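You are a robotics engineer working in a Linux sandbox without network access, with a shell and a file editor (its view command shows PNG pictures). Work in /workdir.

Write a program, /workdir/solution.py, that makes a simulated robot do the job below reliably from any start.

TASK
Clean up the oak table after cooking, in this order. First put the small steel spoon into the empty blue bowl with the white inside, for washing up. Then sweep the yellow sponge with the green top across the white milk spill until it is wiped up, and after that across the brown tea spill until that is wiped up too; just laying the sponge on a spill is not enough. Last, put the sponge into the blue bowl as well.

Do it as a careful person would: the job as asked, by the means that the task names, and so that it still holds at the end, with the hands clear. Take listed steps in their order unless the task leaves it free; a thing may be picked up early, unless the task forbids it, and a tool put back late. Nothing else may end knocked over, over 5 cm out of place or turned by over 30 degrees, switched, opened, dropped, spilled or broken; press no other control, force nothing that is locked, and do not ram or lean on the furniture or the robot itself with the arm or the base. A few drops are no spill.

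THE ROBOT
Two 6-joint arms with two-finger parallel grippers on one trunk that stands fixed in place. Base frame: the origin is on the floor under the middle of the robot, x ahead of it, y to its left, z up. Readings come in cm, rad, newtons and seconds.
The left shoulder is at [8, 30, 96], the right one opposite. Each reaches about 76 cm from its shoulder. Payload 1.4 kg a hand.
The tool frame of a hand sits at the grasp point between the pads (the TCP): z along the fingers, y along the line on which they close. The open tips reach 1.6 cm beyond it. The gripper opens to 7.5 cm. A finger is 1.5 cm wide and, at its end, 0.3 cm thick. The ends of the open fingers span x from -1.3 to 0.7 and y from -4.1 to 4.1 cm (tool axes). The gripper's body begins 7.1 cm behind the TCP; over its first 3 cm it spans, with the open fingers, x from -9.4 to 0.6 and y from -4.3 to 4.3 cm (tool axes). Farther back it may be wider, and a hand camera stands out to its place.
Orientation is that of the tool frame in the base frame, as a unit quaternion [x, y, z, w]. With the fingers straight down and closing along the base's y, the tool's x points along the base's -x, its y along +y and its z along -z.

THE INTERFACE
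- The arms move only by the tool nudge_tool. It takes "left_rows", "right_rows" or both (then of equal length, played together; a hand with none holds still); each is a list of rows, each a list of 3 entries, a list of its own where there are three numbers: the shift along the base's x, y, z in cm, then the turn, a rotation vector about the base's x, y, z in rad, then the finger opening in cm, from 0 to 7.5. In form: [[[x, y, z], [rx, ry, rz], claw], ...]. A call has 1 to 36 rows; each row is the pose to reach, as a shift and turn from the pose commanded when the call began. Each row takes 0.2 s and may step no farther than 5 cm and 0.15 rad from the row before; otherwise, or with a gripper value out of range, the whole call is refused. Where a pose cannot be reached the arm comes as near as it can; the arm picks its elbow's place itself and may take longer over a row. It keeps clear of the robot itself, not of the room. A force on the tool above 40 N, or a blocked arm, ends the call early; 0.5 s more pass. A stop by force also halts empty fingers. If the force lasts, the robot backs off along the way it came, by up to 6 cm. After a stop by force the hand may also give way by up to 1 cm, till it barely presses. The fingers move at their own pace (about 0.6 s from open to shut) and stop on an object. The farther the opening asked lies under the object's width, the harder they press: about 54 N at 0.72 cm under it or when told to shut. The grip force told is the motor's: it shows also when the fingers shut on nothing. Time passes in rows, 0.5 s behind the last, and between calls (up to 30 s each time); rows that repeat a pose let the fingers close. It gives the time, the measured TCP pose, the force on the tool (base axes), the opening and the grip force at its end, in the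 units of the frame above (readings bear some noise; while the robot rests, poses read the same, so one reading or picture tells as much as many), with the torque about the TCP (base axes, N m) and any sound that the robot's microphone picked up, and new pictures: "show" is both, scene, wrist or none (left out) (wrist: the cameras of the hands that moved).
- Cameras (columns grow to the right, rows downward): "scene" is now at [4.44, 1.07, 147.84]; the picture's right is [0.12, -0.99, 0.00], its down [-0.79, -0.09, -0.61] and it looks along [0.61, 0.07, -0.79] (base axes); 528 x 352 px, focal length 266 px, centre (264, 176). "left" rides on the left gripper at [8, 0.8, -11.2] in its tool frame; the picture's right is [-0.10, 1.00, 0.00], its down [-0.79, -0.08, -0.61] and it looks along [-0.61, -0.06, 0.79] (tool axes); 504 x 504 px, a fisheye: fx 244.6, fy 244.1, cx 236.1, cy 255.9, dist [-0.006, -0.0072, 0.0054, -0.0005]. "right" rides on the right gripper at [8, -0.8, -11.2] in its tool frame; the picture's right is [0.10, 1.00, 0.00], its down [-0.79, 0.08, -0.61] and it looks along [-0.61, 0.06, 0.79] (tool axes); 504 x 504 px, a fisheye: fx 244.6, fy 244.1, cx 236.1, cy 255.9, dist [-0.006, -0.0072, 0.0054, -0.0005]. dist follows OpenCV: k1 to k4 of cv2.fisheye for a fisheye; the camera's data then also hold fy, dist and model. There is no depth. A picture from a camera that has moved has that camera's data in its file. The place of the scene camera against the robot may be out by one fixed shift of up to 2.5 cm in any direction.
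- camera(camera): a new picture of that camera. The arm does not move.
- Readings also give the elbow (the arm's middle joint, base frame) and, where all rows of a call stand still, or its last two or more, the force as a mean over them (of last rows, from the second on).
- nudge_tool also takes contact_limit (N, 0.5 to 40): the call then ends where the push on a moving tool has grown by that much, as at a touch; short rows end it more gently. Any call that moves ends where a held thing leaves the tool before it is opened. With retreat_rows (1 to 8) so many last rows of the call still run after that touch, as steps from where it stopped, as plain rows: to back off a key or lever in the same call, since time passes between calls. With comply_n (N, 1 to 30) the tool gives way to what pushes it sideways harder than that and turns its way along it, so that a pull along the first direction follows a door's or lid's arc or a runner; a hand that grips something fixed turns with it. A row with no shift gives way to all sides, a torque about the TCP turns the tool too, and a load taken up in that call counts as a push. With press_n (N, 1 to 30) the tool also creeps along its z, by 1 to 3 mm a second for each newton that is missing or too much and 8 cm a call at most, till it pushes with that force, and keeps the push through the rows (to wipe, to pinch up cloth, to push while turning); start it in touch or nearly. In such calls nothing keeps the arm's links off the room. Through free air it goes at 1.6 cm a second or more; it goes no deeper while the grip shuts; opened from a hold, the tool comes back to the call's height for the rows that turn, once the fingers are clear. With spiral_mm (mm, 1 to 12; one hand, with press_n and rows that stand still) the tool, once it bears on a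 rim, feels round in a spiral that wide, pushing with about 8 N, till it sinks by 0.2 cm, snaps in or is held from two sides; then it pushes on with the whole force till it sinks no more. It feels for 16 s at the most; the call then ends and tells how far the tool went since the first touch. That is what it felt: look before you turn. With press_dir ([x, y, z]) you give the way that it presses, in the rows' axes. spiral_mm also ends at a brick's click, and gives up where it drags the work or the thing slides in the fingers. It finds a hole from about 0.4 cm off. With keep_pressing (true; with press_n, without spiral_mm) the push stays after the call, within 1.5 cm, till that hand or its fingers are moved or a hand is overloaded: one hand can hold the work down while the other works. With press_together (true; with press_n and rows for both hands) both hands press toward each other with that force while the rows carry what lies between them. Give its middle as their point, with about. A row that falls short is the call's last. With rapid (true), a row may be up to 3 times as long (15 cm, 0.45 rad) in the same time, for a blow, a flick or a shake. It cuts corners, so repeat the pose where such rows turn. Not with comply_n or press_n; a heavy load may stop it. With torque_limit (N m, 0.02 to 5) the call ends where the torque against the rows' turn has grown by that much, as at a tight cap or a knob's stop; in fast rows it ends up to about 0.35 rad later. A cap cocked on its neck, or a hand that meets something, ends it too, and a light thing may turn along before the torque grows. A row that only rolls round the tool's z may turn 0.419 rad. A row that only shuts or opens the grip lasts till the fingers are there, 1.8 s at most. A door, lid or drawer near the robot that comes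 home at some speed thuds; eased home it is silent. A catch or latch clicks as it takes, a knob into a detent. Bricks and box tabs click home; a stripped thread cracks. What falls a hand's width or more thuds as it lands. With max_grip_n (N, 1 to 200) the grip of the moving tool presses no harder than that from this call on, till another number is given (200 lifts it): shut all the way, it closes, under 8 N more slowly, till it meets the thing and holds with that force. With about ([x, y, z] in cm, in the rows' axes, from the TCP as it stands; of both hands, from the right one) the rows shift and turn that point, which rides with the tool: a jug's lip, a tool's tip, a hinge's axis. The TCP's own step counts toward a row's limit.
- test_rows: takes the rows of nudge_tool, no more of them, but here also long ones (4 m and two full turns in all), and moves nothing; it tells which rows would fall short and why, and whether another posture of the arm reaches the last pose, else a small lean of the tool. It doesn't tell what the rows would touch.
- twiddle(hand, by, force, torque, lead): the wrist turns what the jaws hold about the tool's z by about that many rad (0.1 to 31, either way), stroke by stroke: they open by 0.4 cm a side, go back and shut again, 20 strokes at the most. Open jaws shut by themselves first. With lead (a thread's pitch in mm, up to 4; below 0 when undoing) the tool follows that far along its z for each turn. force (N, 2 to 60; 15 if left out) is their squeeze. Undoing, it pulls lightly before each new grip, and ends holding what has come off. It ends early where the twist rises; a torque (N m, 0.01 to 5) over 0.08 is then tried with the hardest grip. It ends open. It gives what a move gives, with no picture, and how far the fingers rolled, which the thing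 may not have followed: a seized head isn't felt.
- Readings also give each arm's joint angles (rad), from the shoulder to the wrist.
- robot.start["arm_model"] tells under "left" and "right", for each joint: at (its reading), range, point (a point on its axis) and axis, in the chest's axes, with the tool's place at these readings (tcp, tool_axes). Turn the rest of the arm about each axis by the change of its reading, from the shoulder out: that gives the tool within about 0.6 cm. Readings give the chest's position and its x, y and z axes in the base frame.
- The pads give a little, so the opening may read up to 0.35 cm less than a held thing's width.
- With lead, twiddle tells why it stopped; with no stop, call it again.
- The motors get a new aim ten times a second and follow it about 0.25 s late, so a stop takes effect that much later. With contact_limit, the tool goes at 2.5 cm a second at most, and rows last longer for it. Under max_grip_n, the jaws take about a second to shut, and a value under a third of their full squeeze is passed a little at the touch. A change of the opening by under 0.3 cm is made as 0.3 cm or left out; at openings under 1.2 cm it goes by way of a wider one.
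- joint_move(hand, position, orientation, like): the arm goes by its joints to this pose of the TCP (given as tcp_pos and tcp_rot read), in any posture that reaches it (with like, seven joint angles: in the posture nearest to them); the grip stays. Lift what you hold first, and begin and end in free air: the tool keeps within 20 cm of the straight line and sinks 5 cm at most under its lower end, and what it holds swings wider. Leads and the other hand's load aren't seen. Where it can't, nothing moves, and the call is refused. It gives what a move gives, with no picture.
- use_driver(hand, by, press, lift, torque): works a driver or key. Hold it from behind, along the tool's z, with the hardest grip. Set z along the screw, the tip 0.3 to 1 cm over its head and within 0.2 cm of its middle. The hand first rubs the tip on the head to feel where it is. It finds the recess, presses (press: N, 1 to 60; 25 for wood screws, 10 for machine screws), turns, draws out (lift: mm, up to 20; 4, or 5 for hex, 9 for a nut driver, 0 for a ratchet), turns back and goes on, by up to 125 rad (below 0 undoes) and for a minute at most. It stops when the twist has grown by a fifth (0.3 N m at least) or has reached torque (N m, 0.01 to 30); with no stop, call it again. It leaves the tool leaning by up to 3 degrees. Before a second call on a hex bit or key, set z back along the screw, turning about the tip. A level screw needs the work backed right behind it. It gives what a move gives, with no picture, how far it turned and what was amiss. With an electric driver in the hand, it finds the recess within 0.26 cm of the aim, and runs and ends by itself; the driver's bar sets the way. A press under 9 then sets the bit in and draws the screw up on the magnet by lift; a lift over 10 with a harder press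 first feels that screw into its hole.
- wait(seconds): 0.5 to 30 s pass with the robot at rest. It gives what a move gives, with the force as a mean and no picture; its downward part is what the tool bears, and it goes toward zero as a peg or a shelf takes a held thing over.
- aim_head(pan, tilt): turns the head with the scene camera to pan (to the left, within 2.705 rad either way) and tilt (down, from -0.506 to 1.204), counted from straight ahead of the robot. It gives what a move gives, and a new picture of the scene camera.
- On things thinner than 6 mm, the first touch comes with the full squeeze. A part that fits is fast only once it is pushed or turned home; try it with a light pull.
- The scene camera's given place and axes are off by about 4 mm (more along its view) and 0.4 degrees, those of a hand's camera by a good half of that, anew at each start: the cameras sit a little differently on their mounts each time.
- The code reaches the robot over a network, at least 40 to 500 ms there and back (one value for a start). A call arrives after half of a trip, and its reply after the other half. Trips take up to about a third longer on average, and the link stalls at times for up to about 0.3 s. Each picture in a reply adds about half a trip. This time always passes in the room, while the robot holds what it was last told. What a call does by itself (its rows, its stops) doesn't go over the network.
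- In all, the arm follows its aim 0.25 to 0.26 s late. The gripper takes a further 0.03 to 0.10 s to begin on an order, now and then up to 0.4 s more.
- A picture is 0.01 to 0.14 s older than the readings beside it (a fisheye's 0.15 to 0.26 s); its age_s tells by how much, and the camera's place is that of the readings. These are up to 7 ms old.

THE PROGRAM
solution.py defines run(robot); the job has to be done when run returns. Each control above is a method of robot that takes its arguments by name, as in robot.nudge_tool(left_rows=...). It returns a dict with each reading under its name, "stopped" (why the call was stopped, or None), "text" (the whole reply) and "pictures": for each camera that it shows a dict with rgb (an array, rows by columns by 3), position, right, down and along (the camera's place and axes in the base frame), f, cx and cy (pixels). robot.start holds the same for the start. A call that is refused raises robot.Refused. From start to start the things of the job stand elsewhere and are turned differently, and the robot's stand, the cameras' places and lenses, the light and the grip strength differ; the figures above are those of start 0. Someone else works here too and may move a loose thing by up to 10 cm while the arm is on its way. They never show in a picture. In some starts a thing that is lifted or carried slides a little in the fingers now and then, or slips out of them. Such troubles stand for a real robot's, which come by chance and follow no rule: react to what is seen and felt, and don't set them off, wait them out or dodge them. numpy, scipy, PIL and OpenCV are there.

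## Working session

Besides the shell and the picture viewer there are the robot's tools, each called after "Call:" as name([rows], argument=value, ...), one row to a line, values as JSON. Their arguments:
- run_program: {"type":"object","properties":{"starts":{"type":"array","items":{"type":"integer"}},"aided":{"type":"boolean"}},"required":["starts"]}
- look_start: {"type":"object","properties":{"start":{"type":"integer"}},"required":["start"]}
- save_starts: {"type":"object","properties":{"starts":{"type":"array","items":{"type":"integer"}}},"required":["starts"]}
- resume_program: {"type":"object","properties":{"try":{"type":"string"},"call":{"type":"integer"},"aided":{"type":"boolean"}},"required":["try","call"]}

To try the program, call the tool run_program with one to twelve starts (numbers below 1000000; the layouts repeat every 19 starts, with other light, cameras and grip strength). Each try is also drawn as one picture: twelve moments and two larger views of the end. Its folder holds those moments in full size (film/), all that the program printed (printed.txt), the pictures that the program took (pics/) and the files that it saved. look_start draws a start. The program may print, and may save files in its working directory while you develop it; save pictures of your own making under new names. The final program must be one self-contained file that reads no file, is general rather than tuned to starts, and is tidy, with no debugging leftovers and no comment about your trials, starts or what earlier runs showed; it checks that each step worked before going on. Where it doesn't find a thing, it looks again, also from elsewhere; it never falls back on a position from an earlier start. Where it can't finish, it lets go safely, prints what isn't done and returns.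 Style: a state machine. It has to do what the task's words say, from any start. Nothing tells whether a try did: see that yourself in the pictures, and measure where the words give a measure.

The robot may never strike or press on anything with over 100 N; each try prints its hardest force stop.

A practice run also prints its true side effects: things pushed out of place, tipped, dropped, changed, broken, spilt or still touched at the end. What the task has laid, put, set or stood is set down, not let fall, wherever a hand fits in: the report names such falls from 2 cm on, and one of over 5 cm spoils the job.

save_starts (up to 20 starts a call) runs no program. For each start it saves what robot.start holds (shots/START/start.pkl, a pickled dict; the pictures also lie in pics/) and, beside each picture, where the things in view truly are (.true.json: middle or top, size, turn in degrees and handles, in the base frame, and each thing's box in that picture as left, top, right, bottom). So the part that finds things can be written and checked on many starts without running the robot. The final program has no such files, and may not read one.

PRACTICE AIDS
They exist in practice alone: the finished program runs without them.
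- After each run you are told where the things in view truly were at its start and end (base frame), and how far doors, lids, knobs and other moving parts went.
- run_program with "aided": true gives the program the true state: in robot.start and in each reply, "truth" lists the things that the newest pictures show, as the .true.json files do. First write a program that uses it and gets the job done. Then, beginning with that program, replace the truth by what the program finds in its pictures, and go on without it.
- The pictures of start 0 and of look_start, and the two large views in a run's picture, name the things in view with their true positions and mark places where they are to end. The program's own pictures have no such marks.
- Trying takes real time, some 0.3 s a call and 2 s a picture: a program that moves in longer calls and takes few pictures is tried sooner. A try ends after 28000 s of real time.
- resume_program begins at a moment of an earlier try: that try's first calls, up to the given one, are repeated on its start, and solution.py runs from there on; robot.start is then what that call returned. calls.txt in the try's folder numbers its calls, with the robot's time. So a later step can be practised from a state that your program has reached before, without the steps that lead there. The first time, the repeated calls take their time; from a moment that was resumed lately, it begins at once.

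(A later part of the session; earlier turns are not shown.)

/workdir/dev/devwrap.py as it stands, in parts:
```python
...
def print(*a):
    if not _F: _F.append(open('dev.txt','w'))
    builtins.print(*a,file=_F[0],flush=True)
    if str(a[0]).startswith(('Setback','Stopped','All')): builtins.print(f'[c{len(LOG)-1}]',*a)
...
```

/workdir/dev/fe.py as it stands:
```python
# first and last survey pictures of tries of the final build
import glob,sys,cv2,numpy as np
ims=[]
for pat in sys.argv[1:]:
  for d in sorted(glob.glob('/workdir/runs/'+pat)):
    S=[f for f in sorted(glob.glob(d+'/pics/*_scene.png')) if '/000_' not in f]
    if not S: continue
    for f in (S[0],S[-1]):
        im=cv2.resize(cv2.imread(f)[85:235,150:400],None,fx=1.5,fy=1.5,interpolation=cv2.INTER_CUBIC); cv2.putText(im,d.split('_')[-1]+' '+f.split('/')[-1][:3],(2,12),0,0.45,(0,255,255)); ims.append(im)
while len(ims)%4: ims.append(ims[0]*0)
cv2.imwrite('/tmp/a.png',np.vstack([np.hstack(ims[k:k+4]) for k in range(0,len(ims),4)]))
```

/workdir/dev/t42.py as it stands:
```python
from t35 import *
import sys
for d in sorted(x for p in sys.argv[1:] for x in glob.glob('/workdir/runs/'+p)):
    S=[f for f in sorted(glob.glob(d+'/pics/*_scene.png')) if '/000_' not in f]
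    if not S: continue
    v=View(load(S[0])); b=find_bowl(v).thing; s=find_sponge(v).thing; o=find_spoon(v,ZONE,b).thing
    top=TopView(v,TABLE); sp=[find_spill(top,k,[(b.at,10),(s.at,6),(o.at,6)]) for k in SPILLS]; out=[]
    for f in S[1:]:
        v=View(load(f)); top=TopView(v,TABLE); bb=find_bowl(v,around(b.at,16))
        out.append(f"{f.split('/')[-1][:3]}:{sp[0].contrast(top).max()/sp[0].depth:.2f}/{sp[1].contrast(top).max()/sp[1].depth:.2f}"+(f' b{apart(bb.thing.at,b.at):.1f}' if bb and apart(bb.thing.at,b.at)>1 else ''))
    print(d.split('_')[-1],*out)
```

Call:
run_program(starts=[126,127,128,129,130,131,132,133,134,135,136,137])

```text
start 126: the program ran to its end; ended at 296 s after 159 calls; force stops 0; side effects: none; picture: runs/061_start126/film.png
truly, at the start (base frame, cm): steel spice spoon middle [40.0, -13.1, 85.6], turned 153.0 degrees; cereal bowl middle [48.2, -33.6, 88.4], turned -63.0 degrees; sponge middle [39.6, 3.4, 86.6]; salt cup middle [60.6, 35.2, 86.8], turned -90.0 degrees; red chilli powder cup middle [64.0, 28.3, 86.8], turned -90.0 degrees; round steel masala box middle [66.1, 34.3, 86.7], turned -90.0 degrees; turmeric cup middle [64.8, 41.1, 86.8], turned -90.0 degrees; coriander powder cup middle [70.7, 29.6, 86.8], turned -90.0 degrees; dry mango powder cup middle [70.6, 37.0, 86.8], turned -90.0 degrees; long dried red chilli middle [68.9, -31.5, 85.5], turned -90.0 degrees; wooden tikki presser middle [63.0, -53.5, 90.8], turned -90.0 degrees; hob's higher key middle [75.0, 52.5, 90.8], slid to -0.0 (shut 0.0, open 0.2); hob's lower key middle [75.0, 57.5, 90.8], slid to -0.0 (shut 0.0, open 0.2)
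truly, at the end (base frame, cm): steel spice spoon middle [45.1, -33.3, 89.6], turned 174.0 degrees; cereal bowl middle [48.2, -33.6, 88.4], turned -63.0 degrees; sponge middle [48.8, -33.8, 90.4]; salt cup middle [60.6, 35.2, 86.8], turned -90.0 degrees; wooden tikki presser middle [63.0, -53.5, 90.8], turned -90.0 degrees; turmeric cup middle [64.8, 41.1, 86.8], turned -90.0 degrees; red chilli powder cup middle [64.0, 28.3, 86.8], turned -90.0 degrees; round steel masala box middle [66.1, 34.3, 86.7], turned -90.0 degrees
truly, parts that move: hob's higher key slides from 0 (shut) to 2 (open) mm: -0 at the start, -0 to -0 on the way, -0 at the end; hob's lower key slides from 0 (shut) to 2 (open) mm: -0 at the start, -0 to -0 on the way, -0 at the end
Setback: the spoon has moved.
All is done.

start 127: the program ran to its end; ended at 277 s after 152 calls; force stops 0; side effects: none; picture: runs/061_start127/film.png
truly, at the start (base frame, cm): steel spice spoon middle [34.5, -15.1, 85.6], turned -100.0 degrees; cereal bowl middle [52.2, -23.3, 88.4], turned 54.0 degrees; sponge middle [41.6, 13.4, 86.6]; salt cup middle [65.6, 45.2, 86.8], turned -90.0 degrees; red chilli powder cup middle [69.0, 38.3, 86.8], turned -90.0 degrees; round steel masala box middle [71.1, 44.3, 86.7], turned -90.0 degrees; turmeric cup middle [69.8, 51.1, 86.8], turned -90.0 degrees; coriander powder cup middle [75.7, 39.6, 86.8], turned -90.0 degrees; dry mango powder cup middle [75.6, 47.0, 86.8], turned -90.0 degrees; wooden tikki presser middle [68.0, -43.5, 90.8], turned -90.0 degrees; long dried red chilli middle [73.9, -21.5, 85.5], turned -90.0 degrees
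truly, at the end (base frame, cm): steel spice spoon middle [48.9, -23.9, 89.7], turned -168.0 degrees; cereal bowl middle [52.2, -23.3, 88.4], turned 54.0 degrees; sponge middle [52.6, -23.2, 90.4]; salt cup middle [65.6, 45.2, 86.8], turned -90.0 degrees; wooden tikki presser middle [68.0, -43.5, 90.8], turned -90.0 degrees; red chilli powder cup middle [69.0, 38.3, 86.8], turned -90.0 degrees
All is done.

start 128: the program ran to its end; ended at 310 s after 143 calls; force stops 0; side effects: none; picture: runs/061_start128/film.png
truly, at the start (base frame, cm): steel spice spoon middle [38.2, -5.5, 85.6], turned -146.0 degrees; cereal bowl middle [51.7, -32.5, 88.4], turned 101.0 degrees; sponge middle [39.6, 17.0, 86.6]; salt cup middle [60.6, 40.2, 86.8], turned -90.0 degrees; red chilli powder cup middle [64.0, 33.3, 86.8], turned -90.0 degrees; round steel masala box middle [66.1, 39.3, 86.7], turned -90.0 degrees; turmeric cup middle [64.8, 46.1, 86.8], turned -90.0 degrees; coriander powder cup middle [70.7, 34.6, 86.8], turned -90.0 degrees; dry mango powder cup middle [70.6, 42.0, 86.8], turned -90.0 degrees; wooden tikki presser middle [63.0, -48.5, 90.8], turned -90.0 degrees; long dried red chilli middle [68.9, -26.5, 85.5], turned -90.0 degrees; boiled stubby yellow arbi middle [74.6, 6.2, 86.6]; boiled plump grey arbi middle [74.7, 3.4, 86.7]; hob's higher key middle [75.0, 57.5, 90.8], slid to -0.0 (shut 0.0, open 0.2)
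truly, at the end (base frame, cm): steel spice spoon middle [48.6, -32.2, 89.6], turned 177.0 degrees; cereal bowl middle [51.7, -32.5, 88.4], turned 101.0 degrees; sponge middle [52.6, -32.9, 90.8]; salt cup middle [60.6, 40.2, 86.8], turned -90.0 degrees; wooden tikki presser middle [63.0, -48.5, 90.8], turned -90.0 degrees; turmeric cup middle [64.8, 46.1, 86.8], turned -90.0 degrees; red chilli powder cup middle [64.0, 33.3, 86.8], turned -90.0 degrees; round steel masala box middle [66.1, 39.3, 86.7], turned -90.0 degrees
truly, parts that move: hob's higher key slides from 0 (shut) to 2 (open) mm: -0 at the start, -0 to -0 on the way, -0 at the end
All is done.

start 129: the program ran to its end; ended at 346 s after 149 calls; force stops 0; side effects: none; picture: runs/061_start129/film.png
truly, at the start (base frame, cm): steel spice spoon middle [34.2, -5.9, 85.6], turned -81.0 degrees; cereal bowl middle [59.9, -25.7, 88.4], turned 93.0 degrees; sponge middle [45.7, 21.2, 86.6]; salt cup middle [65.6, 40.2, 86.8], turned -90.0 degrees; red chilli powder cup middle [69.0, 33.3, 86.8], turned -90.0 degrees; round steel masala box middle [71.1, 39.3, 86.7], turned -90.0 degrees; wooden tikki presser middle [68.0, -48.5, 90.8], turned -90.0 degrees; long dried red chilli middle [73.9, -26.5, 85.5], turned -90.0 degrees; turmeric cup middle [69.8, 46.1, 86.8], turned -90.0 degrees; coriander powder cup middle [75.7, 34.6, 86.8], turned -90.0 degrees; dry mango powder cup middle [75.6, 42.0, 86.8], turned -90.0 degrees
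truly, at the end (base frame, cm): steel spice spoon middle [56.9, -26.4, 89.6], turned -168.0 degrees; cereal bowl middle [59.9, -25.7, 88.4], turned 93.0 degrees; sponge middle [60.9, -25.9, 90.8]; salt cup middle [65.6, 40.2, 86.8], turned -90.0 degrees; wooden tikki presser middle [68.0, -48.5, 90.8], turned -90.0 degrees; turmeric cup middle [69.8, 46.1, 86.8], turned -90.0 degrees
All is done.

start 130: the program ran to its end; ended at 397 s after 200 calls; force stops 0; side effects: none; picture: runs/061_start130/film.png
truly, at the start (base frame, cm): steel spice spoon middle [41.9, -7.7, 85.6], turned 108.0 degrees; cereal bowl middle [49.6, -30.2, 88.4], turned 36.0 degrees; sponge middle [47.7, 24.0, 86.6]; salt cup middle [70.6, 45.2, 86.8], turned -90.0 degrees; red chilli powder cup middle [74.0, 38.3, 86.8], turned -90.0 degrees; round steel masala box middle [76.1, 44.3, 86.7], turned -90.0 degrees; turmeric cup middle [74.8, 51.1, 86.8], turned -90.0 degrees; coriander powder cup middle [80.7, 39.6, 86.8], turned -90.0 degrees; dry mango powder cup middle [80.6, 47.0, 86.8], turned -90.0 degrees; wooden tikki presser middle [73.0, -43.5, 90.8], turned -90.0 degrees
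truly, at the end (base frame, cm): steel spice spoon middle [46.5, -30.2, 89.6], turned 180.0 degrees; cereal bowl middle [49.6, -30.2, 88.4], turned 36.0 degrees; sponge middle [50.1, -30.1, 90.4]
truly, parts that move: hob's higher key slides from 0 (shut) to 2 (open) mm: -0 at the start, -0 to -0 on the way, -0 at the end
Setback: the spoon has moved.
Setback: the spoon slipped out of the right hand.
All is done.

start 131: the program ran to its end; ended at 416 s after 184 calls; force stops 0; side effects: none; picture: runs/061_start131/film.png
truly, at the start (base frame, cm): steel spice spoon middle [62.1, -11.0, 85.6], turned -2.0 degrees; cereal bowl middle [49.2, -25.5, 88.4], turned -9.0 degrees; sponge middle [40.8, 3.7, 86.6]; salt cup middle [70.6, 40.2, 86.8], turned -90.0 degrees; red chilli powder cup middle [74.0, 33.3, 86.8], turned -90.0 degrees; round steel masala box middle [76.1, 39.3, 86.7], turned -90.0 degrees; turmeric cup middle [74.8, 46.1, 86.8], turned -90.0 degrees; coriander powder cup middle [80.7, 34.6, 86.8], turned -90.0 degrees; dry mango powder cup middle [80.6, 42.0, 86.8], turned -90.0 degrees
truly, at the end (base frame, cm): steel spice spoon middle [52.4, -24.8, 89.7], turned 14.0 degrees; cereal bowl middle [49.2, -25.5, 88.4], turned -9.0 degrees; sponge middle [49.2, -25.4, 90.3]
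Setback: the right hand missed the spoon.
All is done.

start 132: the program ran to its end; ended at 274 s after 148 calls; force stops 0; side effects: none; picture: runs/061_start132/film.png
truly, at the start (base frame, cm): steel spice spoon middle [35.1, 4.2, 85.6], turned 78.0 degrees; cereal bowl middle [46.8, -42.5, 88.4], turned -61.0 degrees; sponge middle [47.6, -5.5, 86.6]; salt cup middle [65.6, 35.2, 86.8], turned -90.0 degrees; red chilli powder cup middle [69.0, 28.3, 86.8], turned -90.0 degrees; round steel masala box middle [71.1, 34.3, 86.7], turned -90.0 degrees; turmeric cup middle [69.8, 41.1, 86.8], turned -90.0 degrees; coriander powder cup middle [75.7, 29.6, 86.8], turned -90.0 degrees; dry mango powder cup middle [75.6, 37.0, 86.8], turned -90.0 degrees; long dried red chilli middle [73.9, -31.5, 85.5], turned -90.0 degrees; wooden tikki presser middle [68.0, -53.5, 90.8], turned -90.0 degrees
truly, at the end (base frame, cm): steel spice spoon middle [49.7, -43.3, 89.6], turned -18.0 degrees; cereal bowl middle [46.8, -42.5, 88.4], turned -61.0 degrees; sponge middle [46.8, -42.5, 90.3]; salt cup middle [65.6, 35.2, 86.8], turned -90.0 degrees; wooden tikki presser middle [68.0, -53.5, 90.8], turned -90.0 degrees
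All is done.

start 133: the program ran to its end; ended at 308 s after 148 calls; force stops 0; side effects: none; picture: runs/061_start133/film.png
truly, at the start (base frame, cm): steel spice spoon middle [43.5, 3.7, 85.6], turned 16.0 degrees; cereal bowl middle [50.5, -25.2, 88.4], turned -78.0 degrees; sponge middle [48.3, 24.6, 86.6]; salt cup middle [70.6, 45.2, 86.8], turned -90.0 degrees; red chilli powder cup middle [74.0, 38.3, 86.8], turned -90.0 degrees; round steel masala box middle [76.1, 44.3, 86.7], turned -90.0 degrees; turmeric cup middle [74.8, 51.1, 86.8], turned -90.0 degrees; coriander powder cup middle [80.7, 39.6, 86.8], turned -90.0 degrees; dry mango powder cup middle [80.6, 47.0, 86.8], turned -90.0 degrees; wooden tikki presser middle [73.0, -43.5, 90.8], turned -90.0 degrees
truly, at the end (base frame, cm): steel spice spoon middle [53.5, -25.0, 89.6], turned 3.0 degrees; cereal bowl middle [50.5, -25.2, 88.4], turned -78.0 degrees; sponge middle [50.6, -25.1, 90.3]
All is done.

start 134: the program ran to its end; ended at 304 s after 144 calls; force stops 0; side effects: none; picture: runs/061_start134/film.png
truly, at the start (base frame, cm): steel spice spoon middle [42.8, -6.2, 85.6], turned -39.0 degrees; cereal bowl middle [51.2, -28.6, 88.4], turned -109.0 degrees; sponge middle [33.8, 10.6, 86.6]; salt cup middle [60.6, 40.2, 86.8], turned -90.0 degrees; red chilli powder cup middle [64.0, 33.3, 86.8], turned -90.0 degrees; round steel masala box middle [66.1, 39.3, 86.7], turned -90.0 degrees; turmeric cup middle [64.8, 46.1, 86.8], turned -90.0 degrees; coriander powder cup middle [70.7, 34.6, 86.8], turned -90.0 degrees; dry mango powder cup middle [70.6, 42.0, 86.8], turned -90.0 degrees; wooden tikki presser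 middle [63.0, -48.5, 90.8], turned -90.0 degrees; long dried red chilli middle [68.9, -26.5, 85.5], turned -90.0 degrees; hob's higher key middle [75.0, 57.5, 90.8], slid to -0.0 (shut 0.0, open 0.2)
truly, at the end (base frame, cm): steel spice spoon middle [54.2, -28.4, 89.6], turned 7.0 degrees; cereal bowl middle [51.2, -28.6, 88.4], turned -109.0 degrees; sponge middle [51.3, -28.6, 90.3]; salt cup middle [60.6, 40.2, 86.8], turned -90.0 degrees; wooden tikki presser middle [63.0, -48.5, 90.8], turned -90.0 degrees; turmeric cup middle [64.8, 46.1, 86.8], turned -90.0 degrees; red chilli powder cup middle [64.0, 33.3, 86.8], turned -90.0 degrees; round steel masala box middle [66.1, 39.3, 86.7], turned -90.0 degrees
truly, parts that move: hob's higher key slides from 0 (shut) to 2 (open) mm: -0 at the start, -0 to -0 on the way, -0 at the end; hob's lower key slides from 0 (shut) to 2 (open) mm: -0 at the start, -0 to -0 on the way, -0 at the end
All is done.

start 135: the program ran to its end; ended at 277 s after 146 calls; force stops 0; side effects: none; picture: runs/061_start135/film.png
truly, at the start (base frame, cm): steel spice spoon middle [42.7, -1.5, 85.6], turned -88.0 degrees; cereal bowl middle [54.5, -30.2, 88.4], turned 159.0 degrees; sponge middle [44.7, 24.4, 86.6]; wooden tikki presser middle [73.0, -43.5, 90.8], turned -90.0 degrees; long dried red chilli middle [78.9, -21.5, 85.5], turned -90.0 degrees; salt cup middle [70.6, 45.2, 86.8], turned -90.0 degrees; red chilli powder cup middle [74.0, 38.3, 86.8], turned -90.0 degrees
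truly, at the end (base frame, cm): steel spice spoon middle [51.7, -30.2, 89.6], turned -179.0 degrees; cereal bowl middle [54.5, -30.2, 88.4], turned 159.0 degrees; sponge middle [55.1, -30.0, 90.6]
All is done.

start 136: the program ran to its end; ended at 279 s after 148 calls; force stops 0; side effects: none; picture: runs/061_start136/film.png
truly, at the start (base frame, cm): steel spice spoon middle [50.9, -16.4, 85.6], turned -53.0 degrees; cereal bowl middle [51.2, -34.6, 88.4], turned -33.0 degrees; sponge middle [44.0, 5.8, 86.6]; salt cup middle [65.6, 40.2, 86.8], turned -90.0 degrees; red chilli powder cup middle [69.0, 33.3, 86.8], turned -90.0 degrees; round steel masala box middle [71.1, 39.3, 86.7], turned -90.0 degrees; turmeric cup middle [69.8, 46.1, 86.8], turned -90.0 degrees; coriander powder cup middle [75.7, 34.6, 86.8], turned -90.0 degrees; dry mango powder cup middle [75.6, 42.0, 86.8], turned -90.0 degrees; wooden tikki presser middle [68.0, -48.5, 90.8], turned -90.0 degrees; long dried red chilli middle [73.9, -26.5, 85.5], turned -90.0 degrees
truly, at the end (base frame, cm): steel spice spoon middle [54.0, -35.1, 89.6], turned -12.0 degrees; cereal bowl middle [51.2, -34.6, 88.4], turned -33.0 degrees; sponge middle [51.2, -34.6, 90.3]; salt cup middle [65.6, 40.2, 86.8], turned -90.0 degrees; wooden tikki presser middle [68.0, -48.5, 90.8], turned -90.0 degrees
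All is done.

start 137: the program ran to its end; ended at 313 s after 150 calls; force stops 0; side effects: none; picture: runs/061_start137/film.png
truly, at the start (base frame, cm): steel spice spoon middle [38.1, -3.8, 85.6], turned -100.0 degrees; cereal bowl middle [51.9, -22.2, 88.4], turned -80.0 degrees; sponge middle [43.1, 15.6, 86.6]; salt cup middle [65.6, 45.2, 86.8], turned -90.0 degrees; red chilli powder cup middle [69.0, 38.3, 86.8], turned -90.0 degrees; round steel masala box middle [71.1, 44.3, 86.7], turned -90.0 degrees; turmeric cup middle [69.8, 51.1, 86.8], turned -90.0 degrees; coriander powder cup middle [75.7, 39.6, 86.8], turned -90.0 degrees; wooden tikki presser middle [68.0, -43.5, 90.8], turned -90.0 degrees; dry mango powder cup middle [75.6, 47.0, 86.8], turned -90.0 degrees; long dried red chilli middle [73.9, -21.5, 85.5], turned -90.0 degrees
truly, at the end (base frame, cm): steel spice spoon middle [49.2, -22.9, 89.6], turned -166.0 degrees; cereal bowl middle [51.9, -22.2, 88.4], turned -80.0 degrees; sponge middle [52.4, -22.2, 90.5]; salt cup middle [65.6, 45.2, 86.8], turned -90.0 degrees; wooden tikki presser middle [68.0, -43.5, 90.8], turned -90.0 degrees; red chilli powder cup middle [69.0, 38.3, 86.8], turned -90.0 degrees
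All is done.
```

```bash
cd /workdir/dev; export OMP_NUM_THREADS=1; python3 t42.py '061_*'; python3 fe.py '061_*'
```

```text
start126 017:1.06/1.07 049:1.08/1.06 104:0.15/0.82 162:0.15/0.18 190:0.16/0.17
start127 040:1.01/1.10 097:0.13/0.87 153:0.13/0.16 183:0.13/0.18
start128 039:1.01/1.09 094:0.14/0.84 144:0.11/0.23 174:0.12/0.26
start129 045:1.01/1.10 099:0.10/1.07 153:0.12/0.18 181:0.12/0.14
start130 019:1.03/0.99 044:1.03/0.94 066:1.04/0.99 098:1.03/1.04 153:0.08/1.10 205:0.12/0.15 234:0.12/0.05
start131 031:1.01/0.89 059:1.01/1.12 087:0.99/1.13 139:0.10/1.05 190:0.12/0.10 220:0.10/0.12
start132 039:1.01/1.09 099:0.13/0.84 148:0.15/0.15 176:0.14/0.15
start133 042:0.99/1.04 097:0.10/0.89 149:0.12/0.10 179:0.13/0.16
start134 038:1.02/0.84 091:0.09/0.83 146:0.09/0.11 176:0.10/0.11
start135 038:1.01/1.08 091:0.07/0.88 147:0.09/0.08 174:0.08/0.06
start136 036:1.01/1.02 094:0.09/1.06 146:0.11/0.17 176:0.07/0.10
start137 039:1.00/1.10 098:0.09/0.84 152:0.09/0.22 182:0.15/0.12
```

View /tmp/a.png

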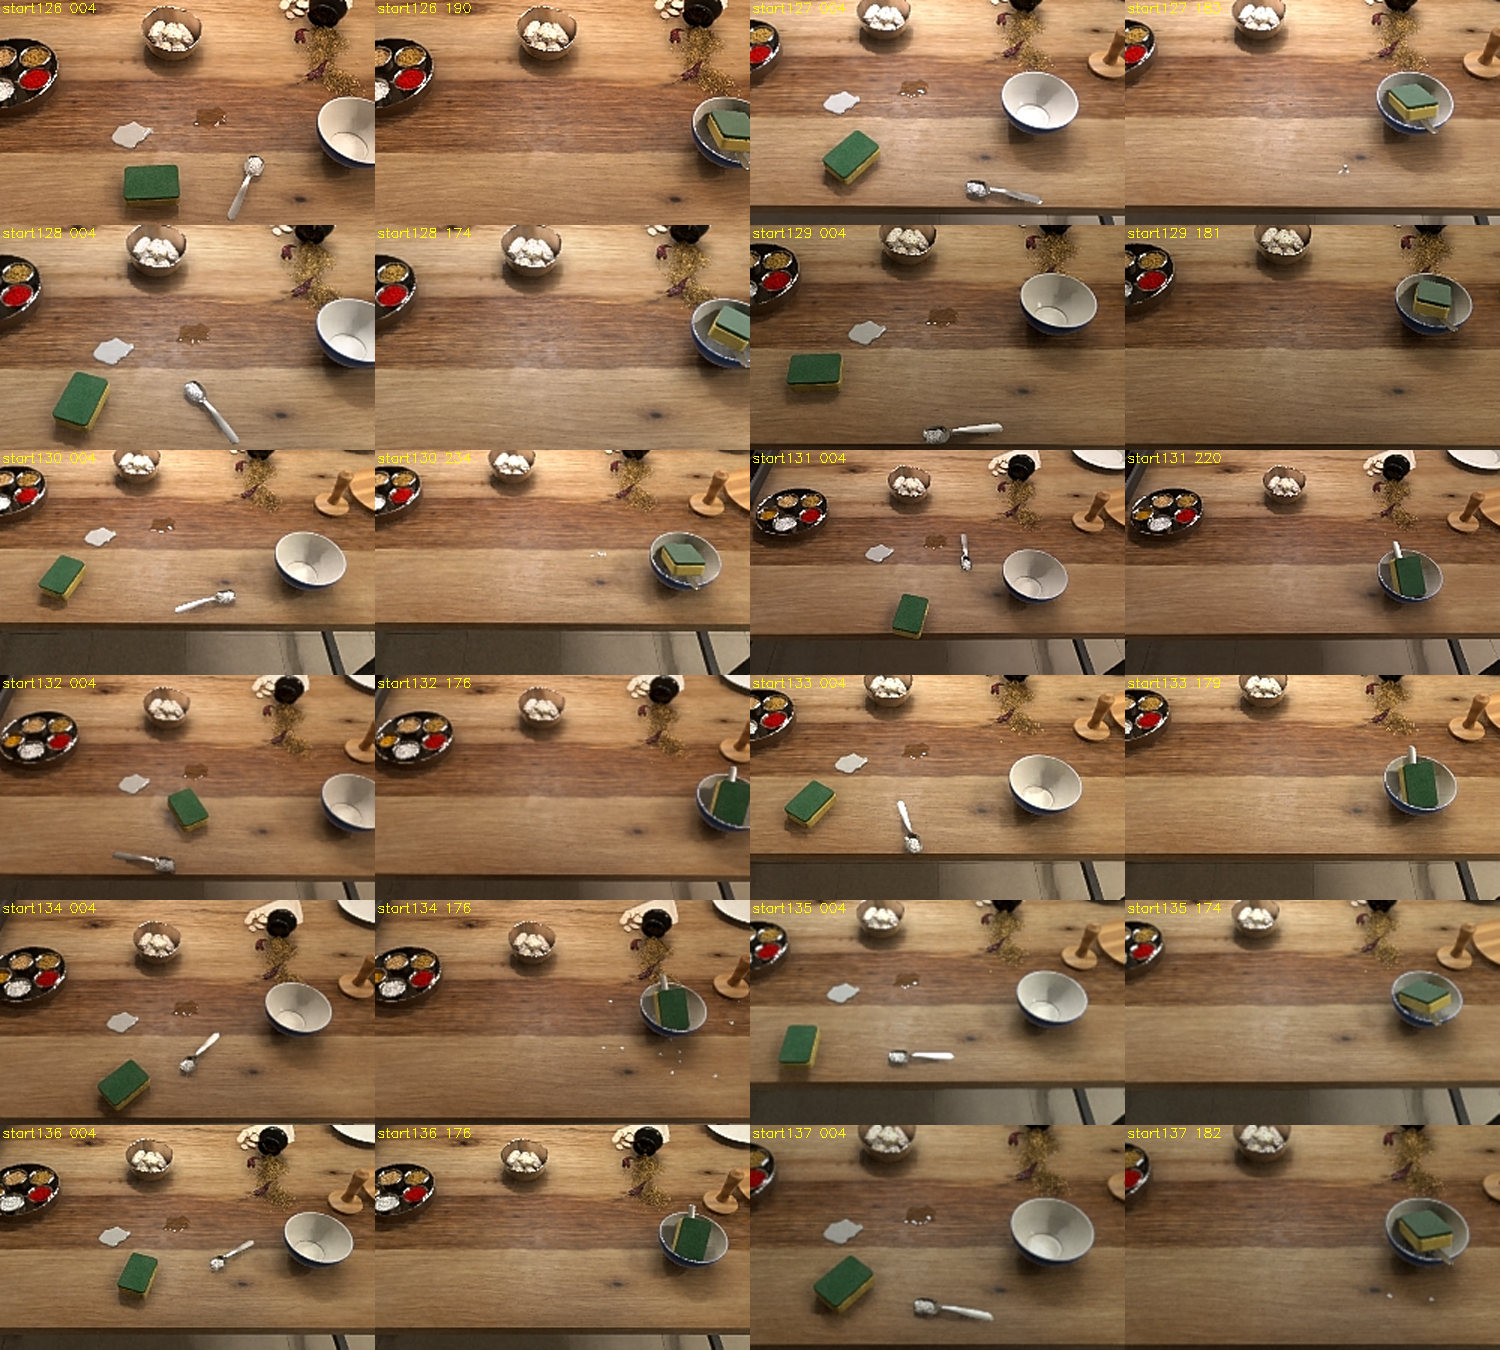

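```bash
cd /workdir/runs/061_start134; ls pics | grep -v json | head -16 | tr '\n' ' '; sed -n 14,34p calls.txt | cut -c1-150; python3 - <<'E'
import cv2,glob,numpy as np
F=[f for f in sorted(glob.glob('pics/*_right.png')) if '/000' not in f]
print(F[:8])
E
```

```text
000_left.png 000_right.png 000_scene.png 004_scene.png 007_right.png 012_right.png 025_right.png 028_right.png 032_right.png 038_scene.png 041_left.png 044_left.png 091_scene.png 093_left.png 098_left.png 146_scene.png 14 38.3 s nudge_tool
15 39.6 s nudge_tool
16 40.8 s nudge_tool
17 48.0 s nudge_tool
18 49.5 s nudge_tool
19 49.8 s camera
20 51.8 s nudge_tool
21 52.9 s nudge_tool
22 53.2 s camera
23 54.7 s nudge_tool
24 56.0 s nudge_tool
25 56.3 s camera
26 58.6 s nudge_tool
27 60.7 s nudge_tool
28 63.9 s nudge_tool
29 65.2 s aim_head
30 70.3 s nudge_tool
31 70.6 s camera
32 72.4 s nudge_tool
33 73.6 s nudge_tool
34 73.9 s camera
['pics/007_right.png', 'pics/012_right.png', 'pics/025_right.png', 'pics/028_right.png', 'pics/032_right.png', 'pics/148_right.png', 'pics/151_right.png', 'pics/163_right.png']
```

```bash
cd /workdir/runs/061_start134; python3 - <<'E'
import cv2,numpy as np
ims=[cv2.imread(f'pics/{n}_right.png')[:400,40:440] for n in('012','025','028','032')]
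cv2.imwrite('/tmp/a.png',np.hstack(ims))
E
```

```text
(no output)
```

View /tmp/a.png

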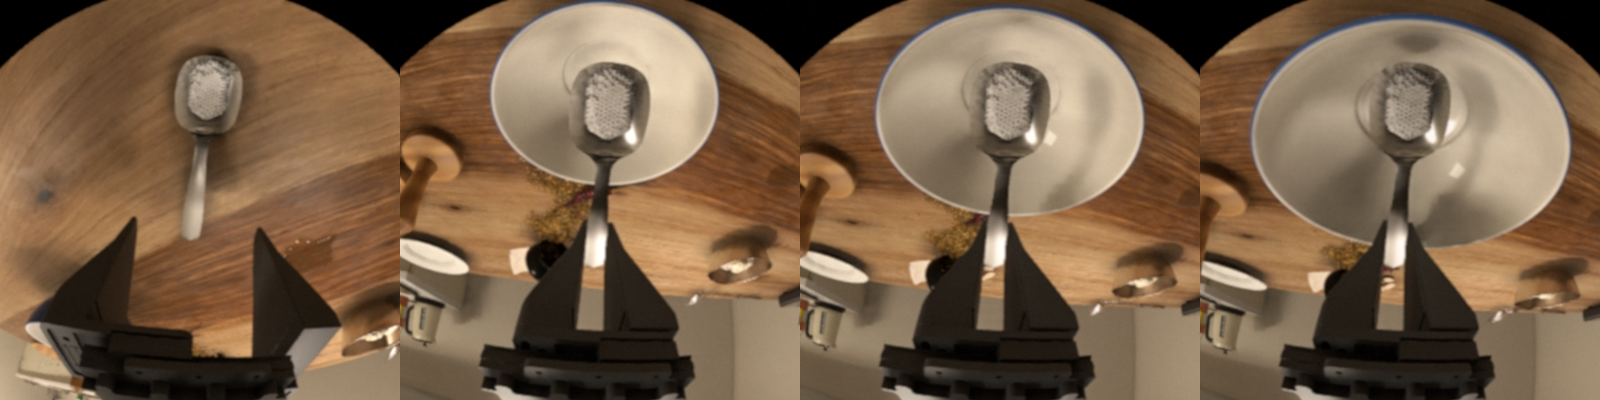

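Call:
run_program(starts=[141])

```text
start 141: the simulator could not run this start; take another
```

```bash
cd /workdir; cmp solution.py dev/final_v4.txt && echo same; python3 -m py_compile solution.py && echo compiles; wc -l solution.py; grep -nE "truth|open\(|DBG|pickle|np\.load|imread|imwrite" solution.py | head; sed -n 1,40p solution.py
```

```text
same
compiles
1565 solution.py
"""Clean up the table: spoon into the bowl, wipe up the milk, then the tea, sponge into the bowl.

A state machine. SURVEY looks at the table with both hands parked and picks the next open step;
the other states each do one move of that step, check it, and lead back to SURVEY.
Lengths are in cm and angles in rad, in the base frame. A hand pose is (x, y, z, heading, lean):
the fingers close level, across the heading, and lean from straight down toward the heading.
"""
from collections import Counter
from contextlib import suppress
from dataclasses import dataclass, replace
from enum import Enum, auto

import cv2
import numpy as np
from scipy.ndimage import gaussian_filter1d, map_coordinates
from scipy.optimize import least_squares
from scipy.spatial import ConvexHull, QhullError
from scipy.spatial.transform import Rotation

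STEPS = {"spoon": "put the spoon into the bowl", "milk": "wipe up the milk",
         "tea": "wipe up the tea", "sponge": "put the sponge into the bowl"}
SPILLS = ("milk", "tea")
HEAD_POSES = ((0.0, 0.95), (0.0, 0.8), (0.35, 0.9), (-0.35, 0.9), (0.0, 1.15))

TABLE = 85.0                            # nominal height of the top; touch and sight refine it
ZONE = ((20.0, 80.0), (-58.0, 50.0))    # x and y range that the hands can work in
BOWL_RADIUS, BOWL_HEIGHT = 7.4, 6.8
SPONGE_LENGTH, SPONGE_WIDTH, SPONGE_HEIGHT = 9.0, 6.0, 3.2
SPONGE_PAD = 0.7                        # thickness of the green top
SPOON_LENGTH = 14.0
HANDLE = 2.3                            # where the spoon is gripped, from its middle
OTHER_GRIPS = (0.3, -4.6, 4.6)          # and where else it can be: at the neck, the head and the end
OAK = (0.26, 0.33)                      # log of red over green, and of green over blue
OPEN = 7.5                              # widest opening of the fingers
TIPS = 1.6                              # height of the TCP when the finger tips touch the table
CRUISE, CARRY = 15.0, 2.5               # heights over the table: of an empty hand, of what is carried
MAX_LEAN = 0.79                         # beyond this the hand's camera comes too near the table
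STROKE, LANES = 9, (-1.0, -3.4, 1.4)    # a wipe goes this far to each side of a spill, and so far ahead of it
CREEP = 2.2                             # how far the soft joints let a pressing hand slide ahead
WIPE_FORCE = 3
```

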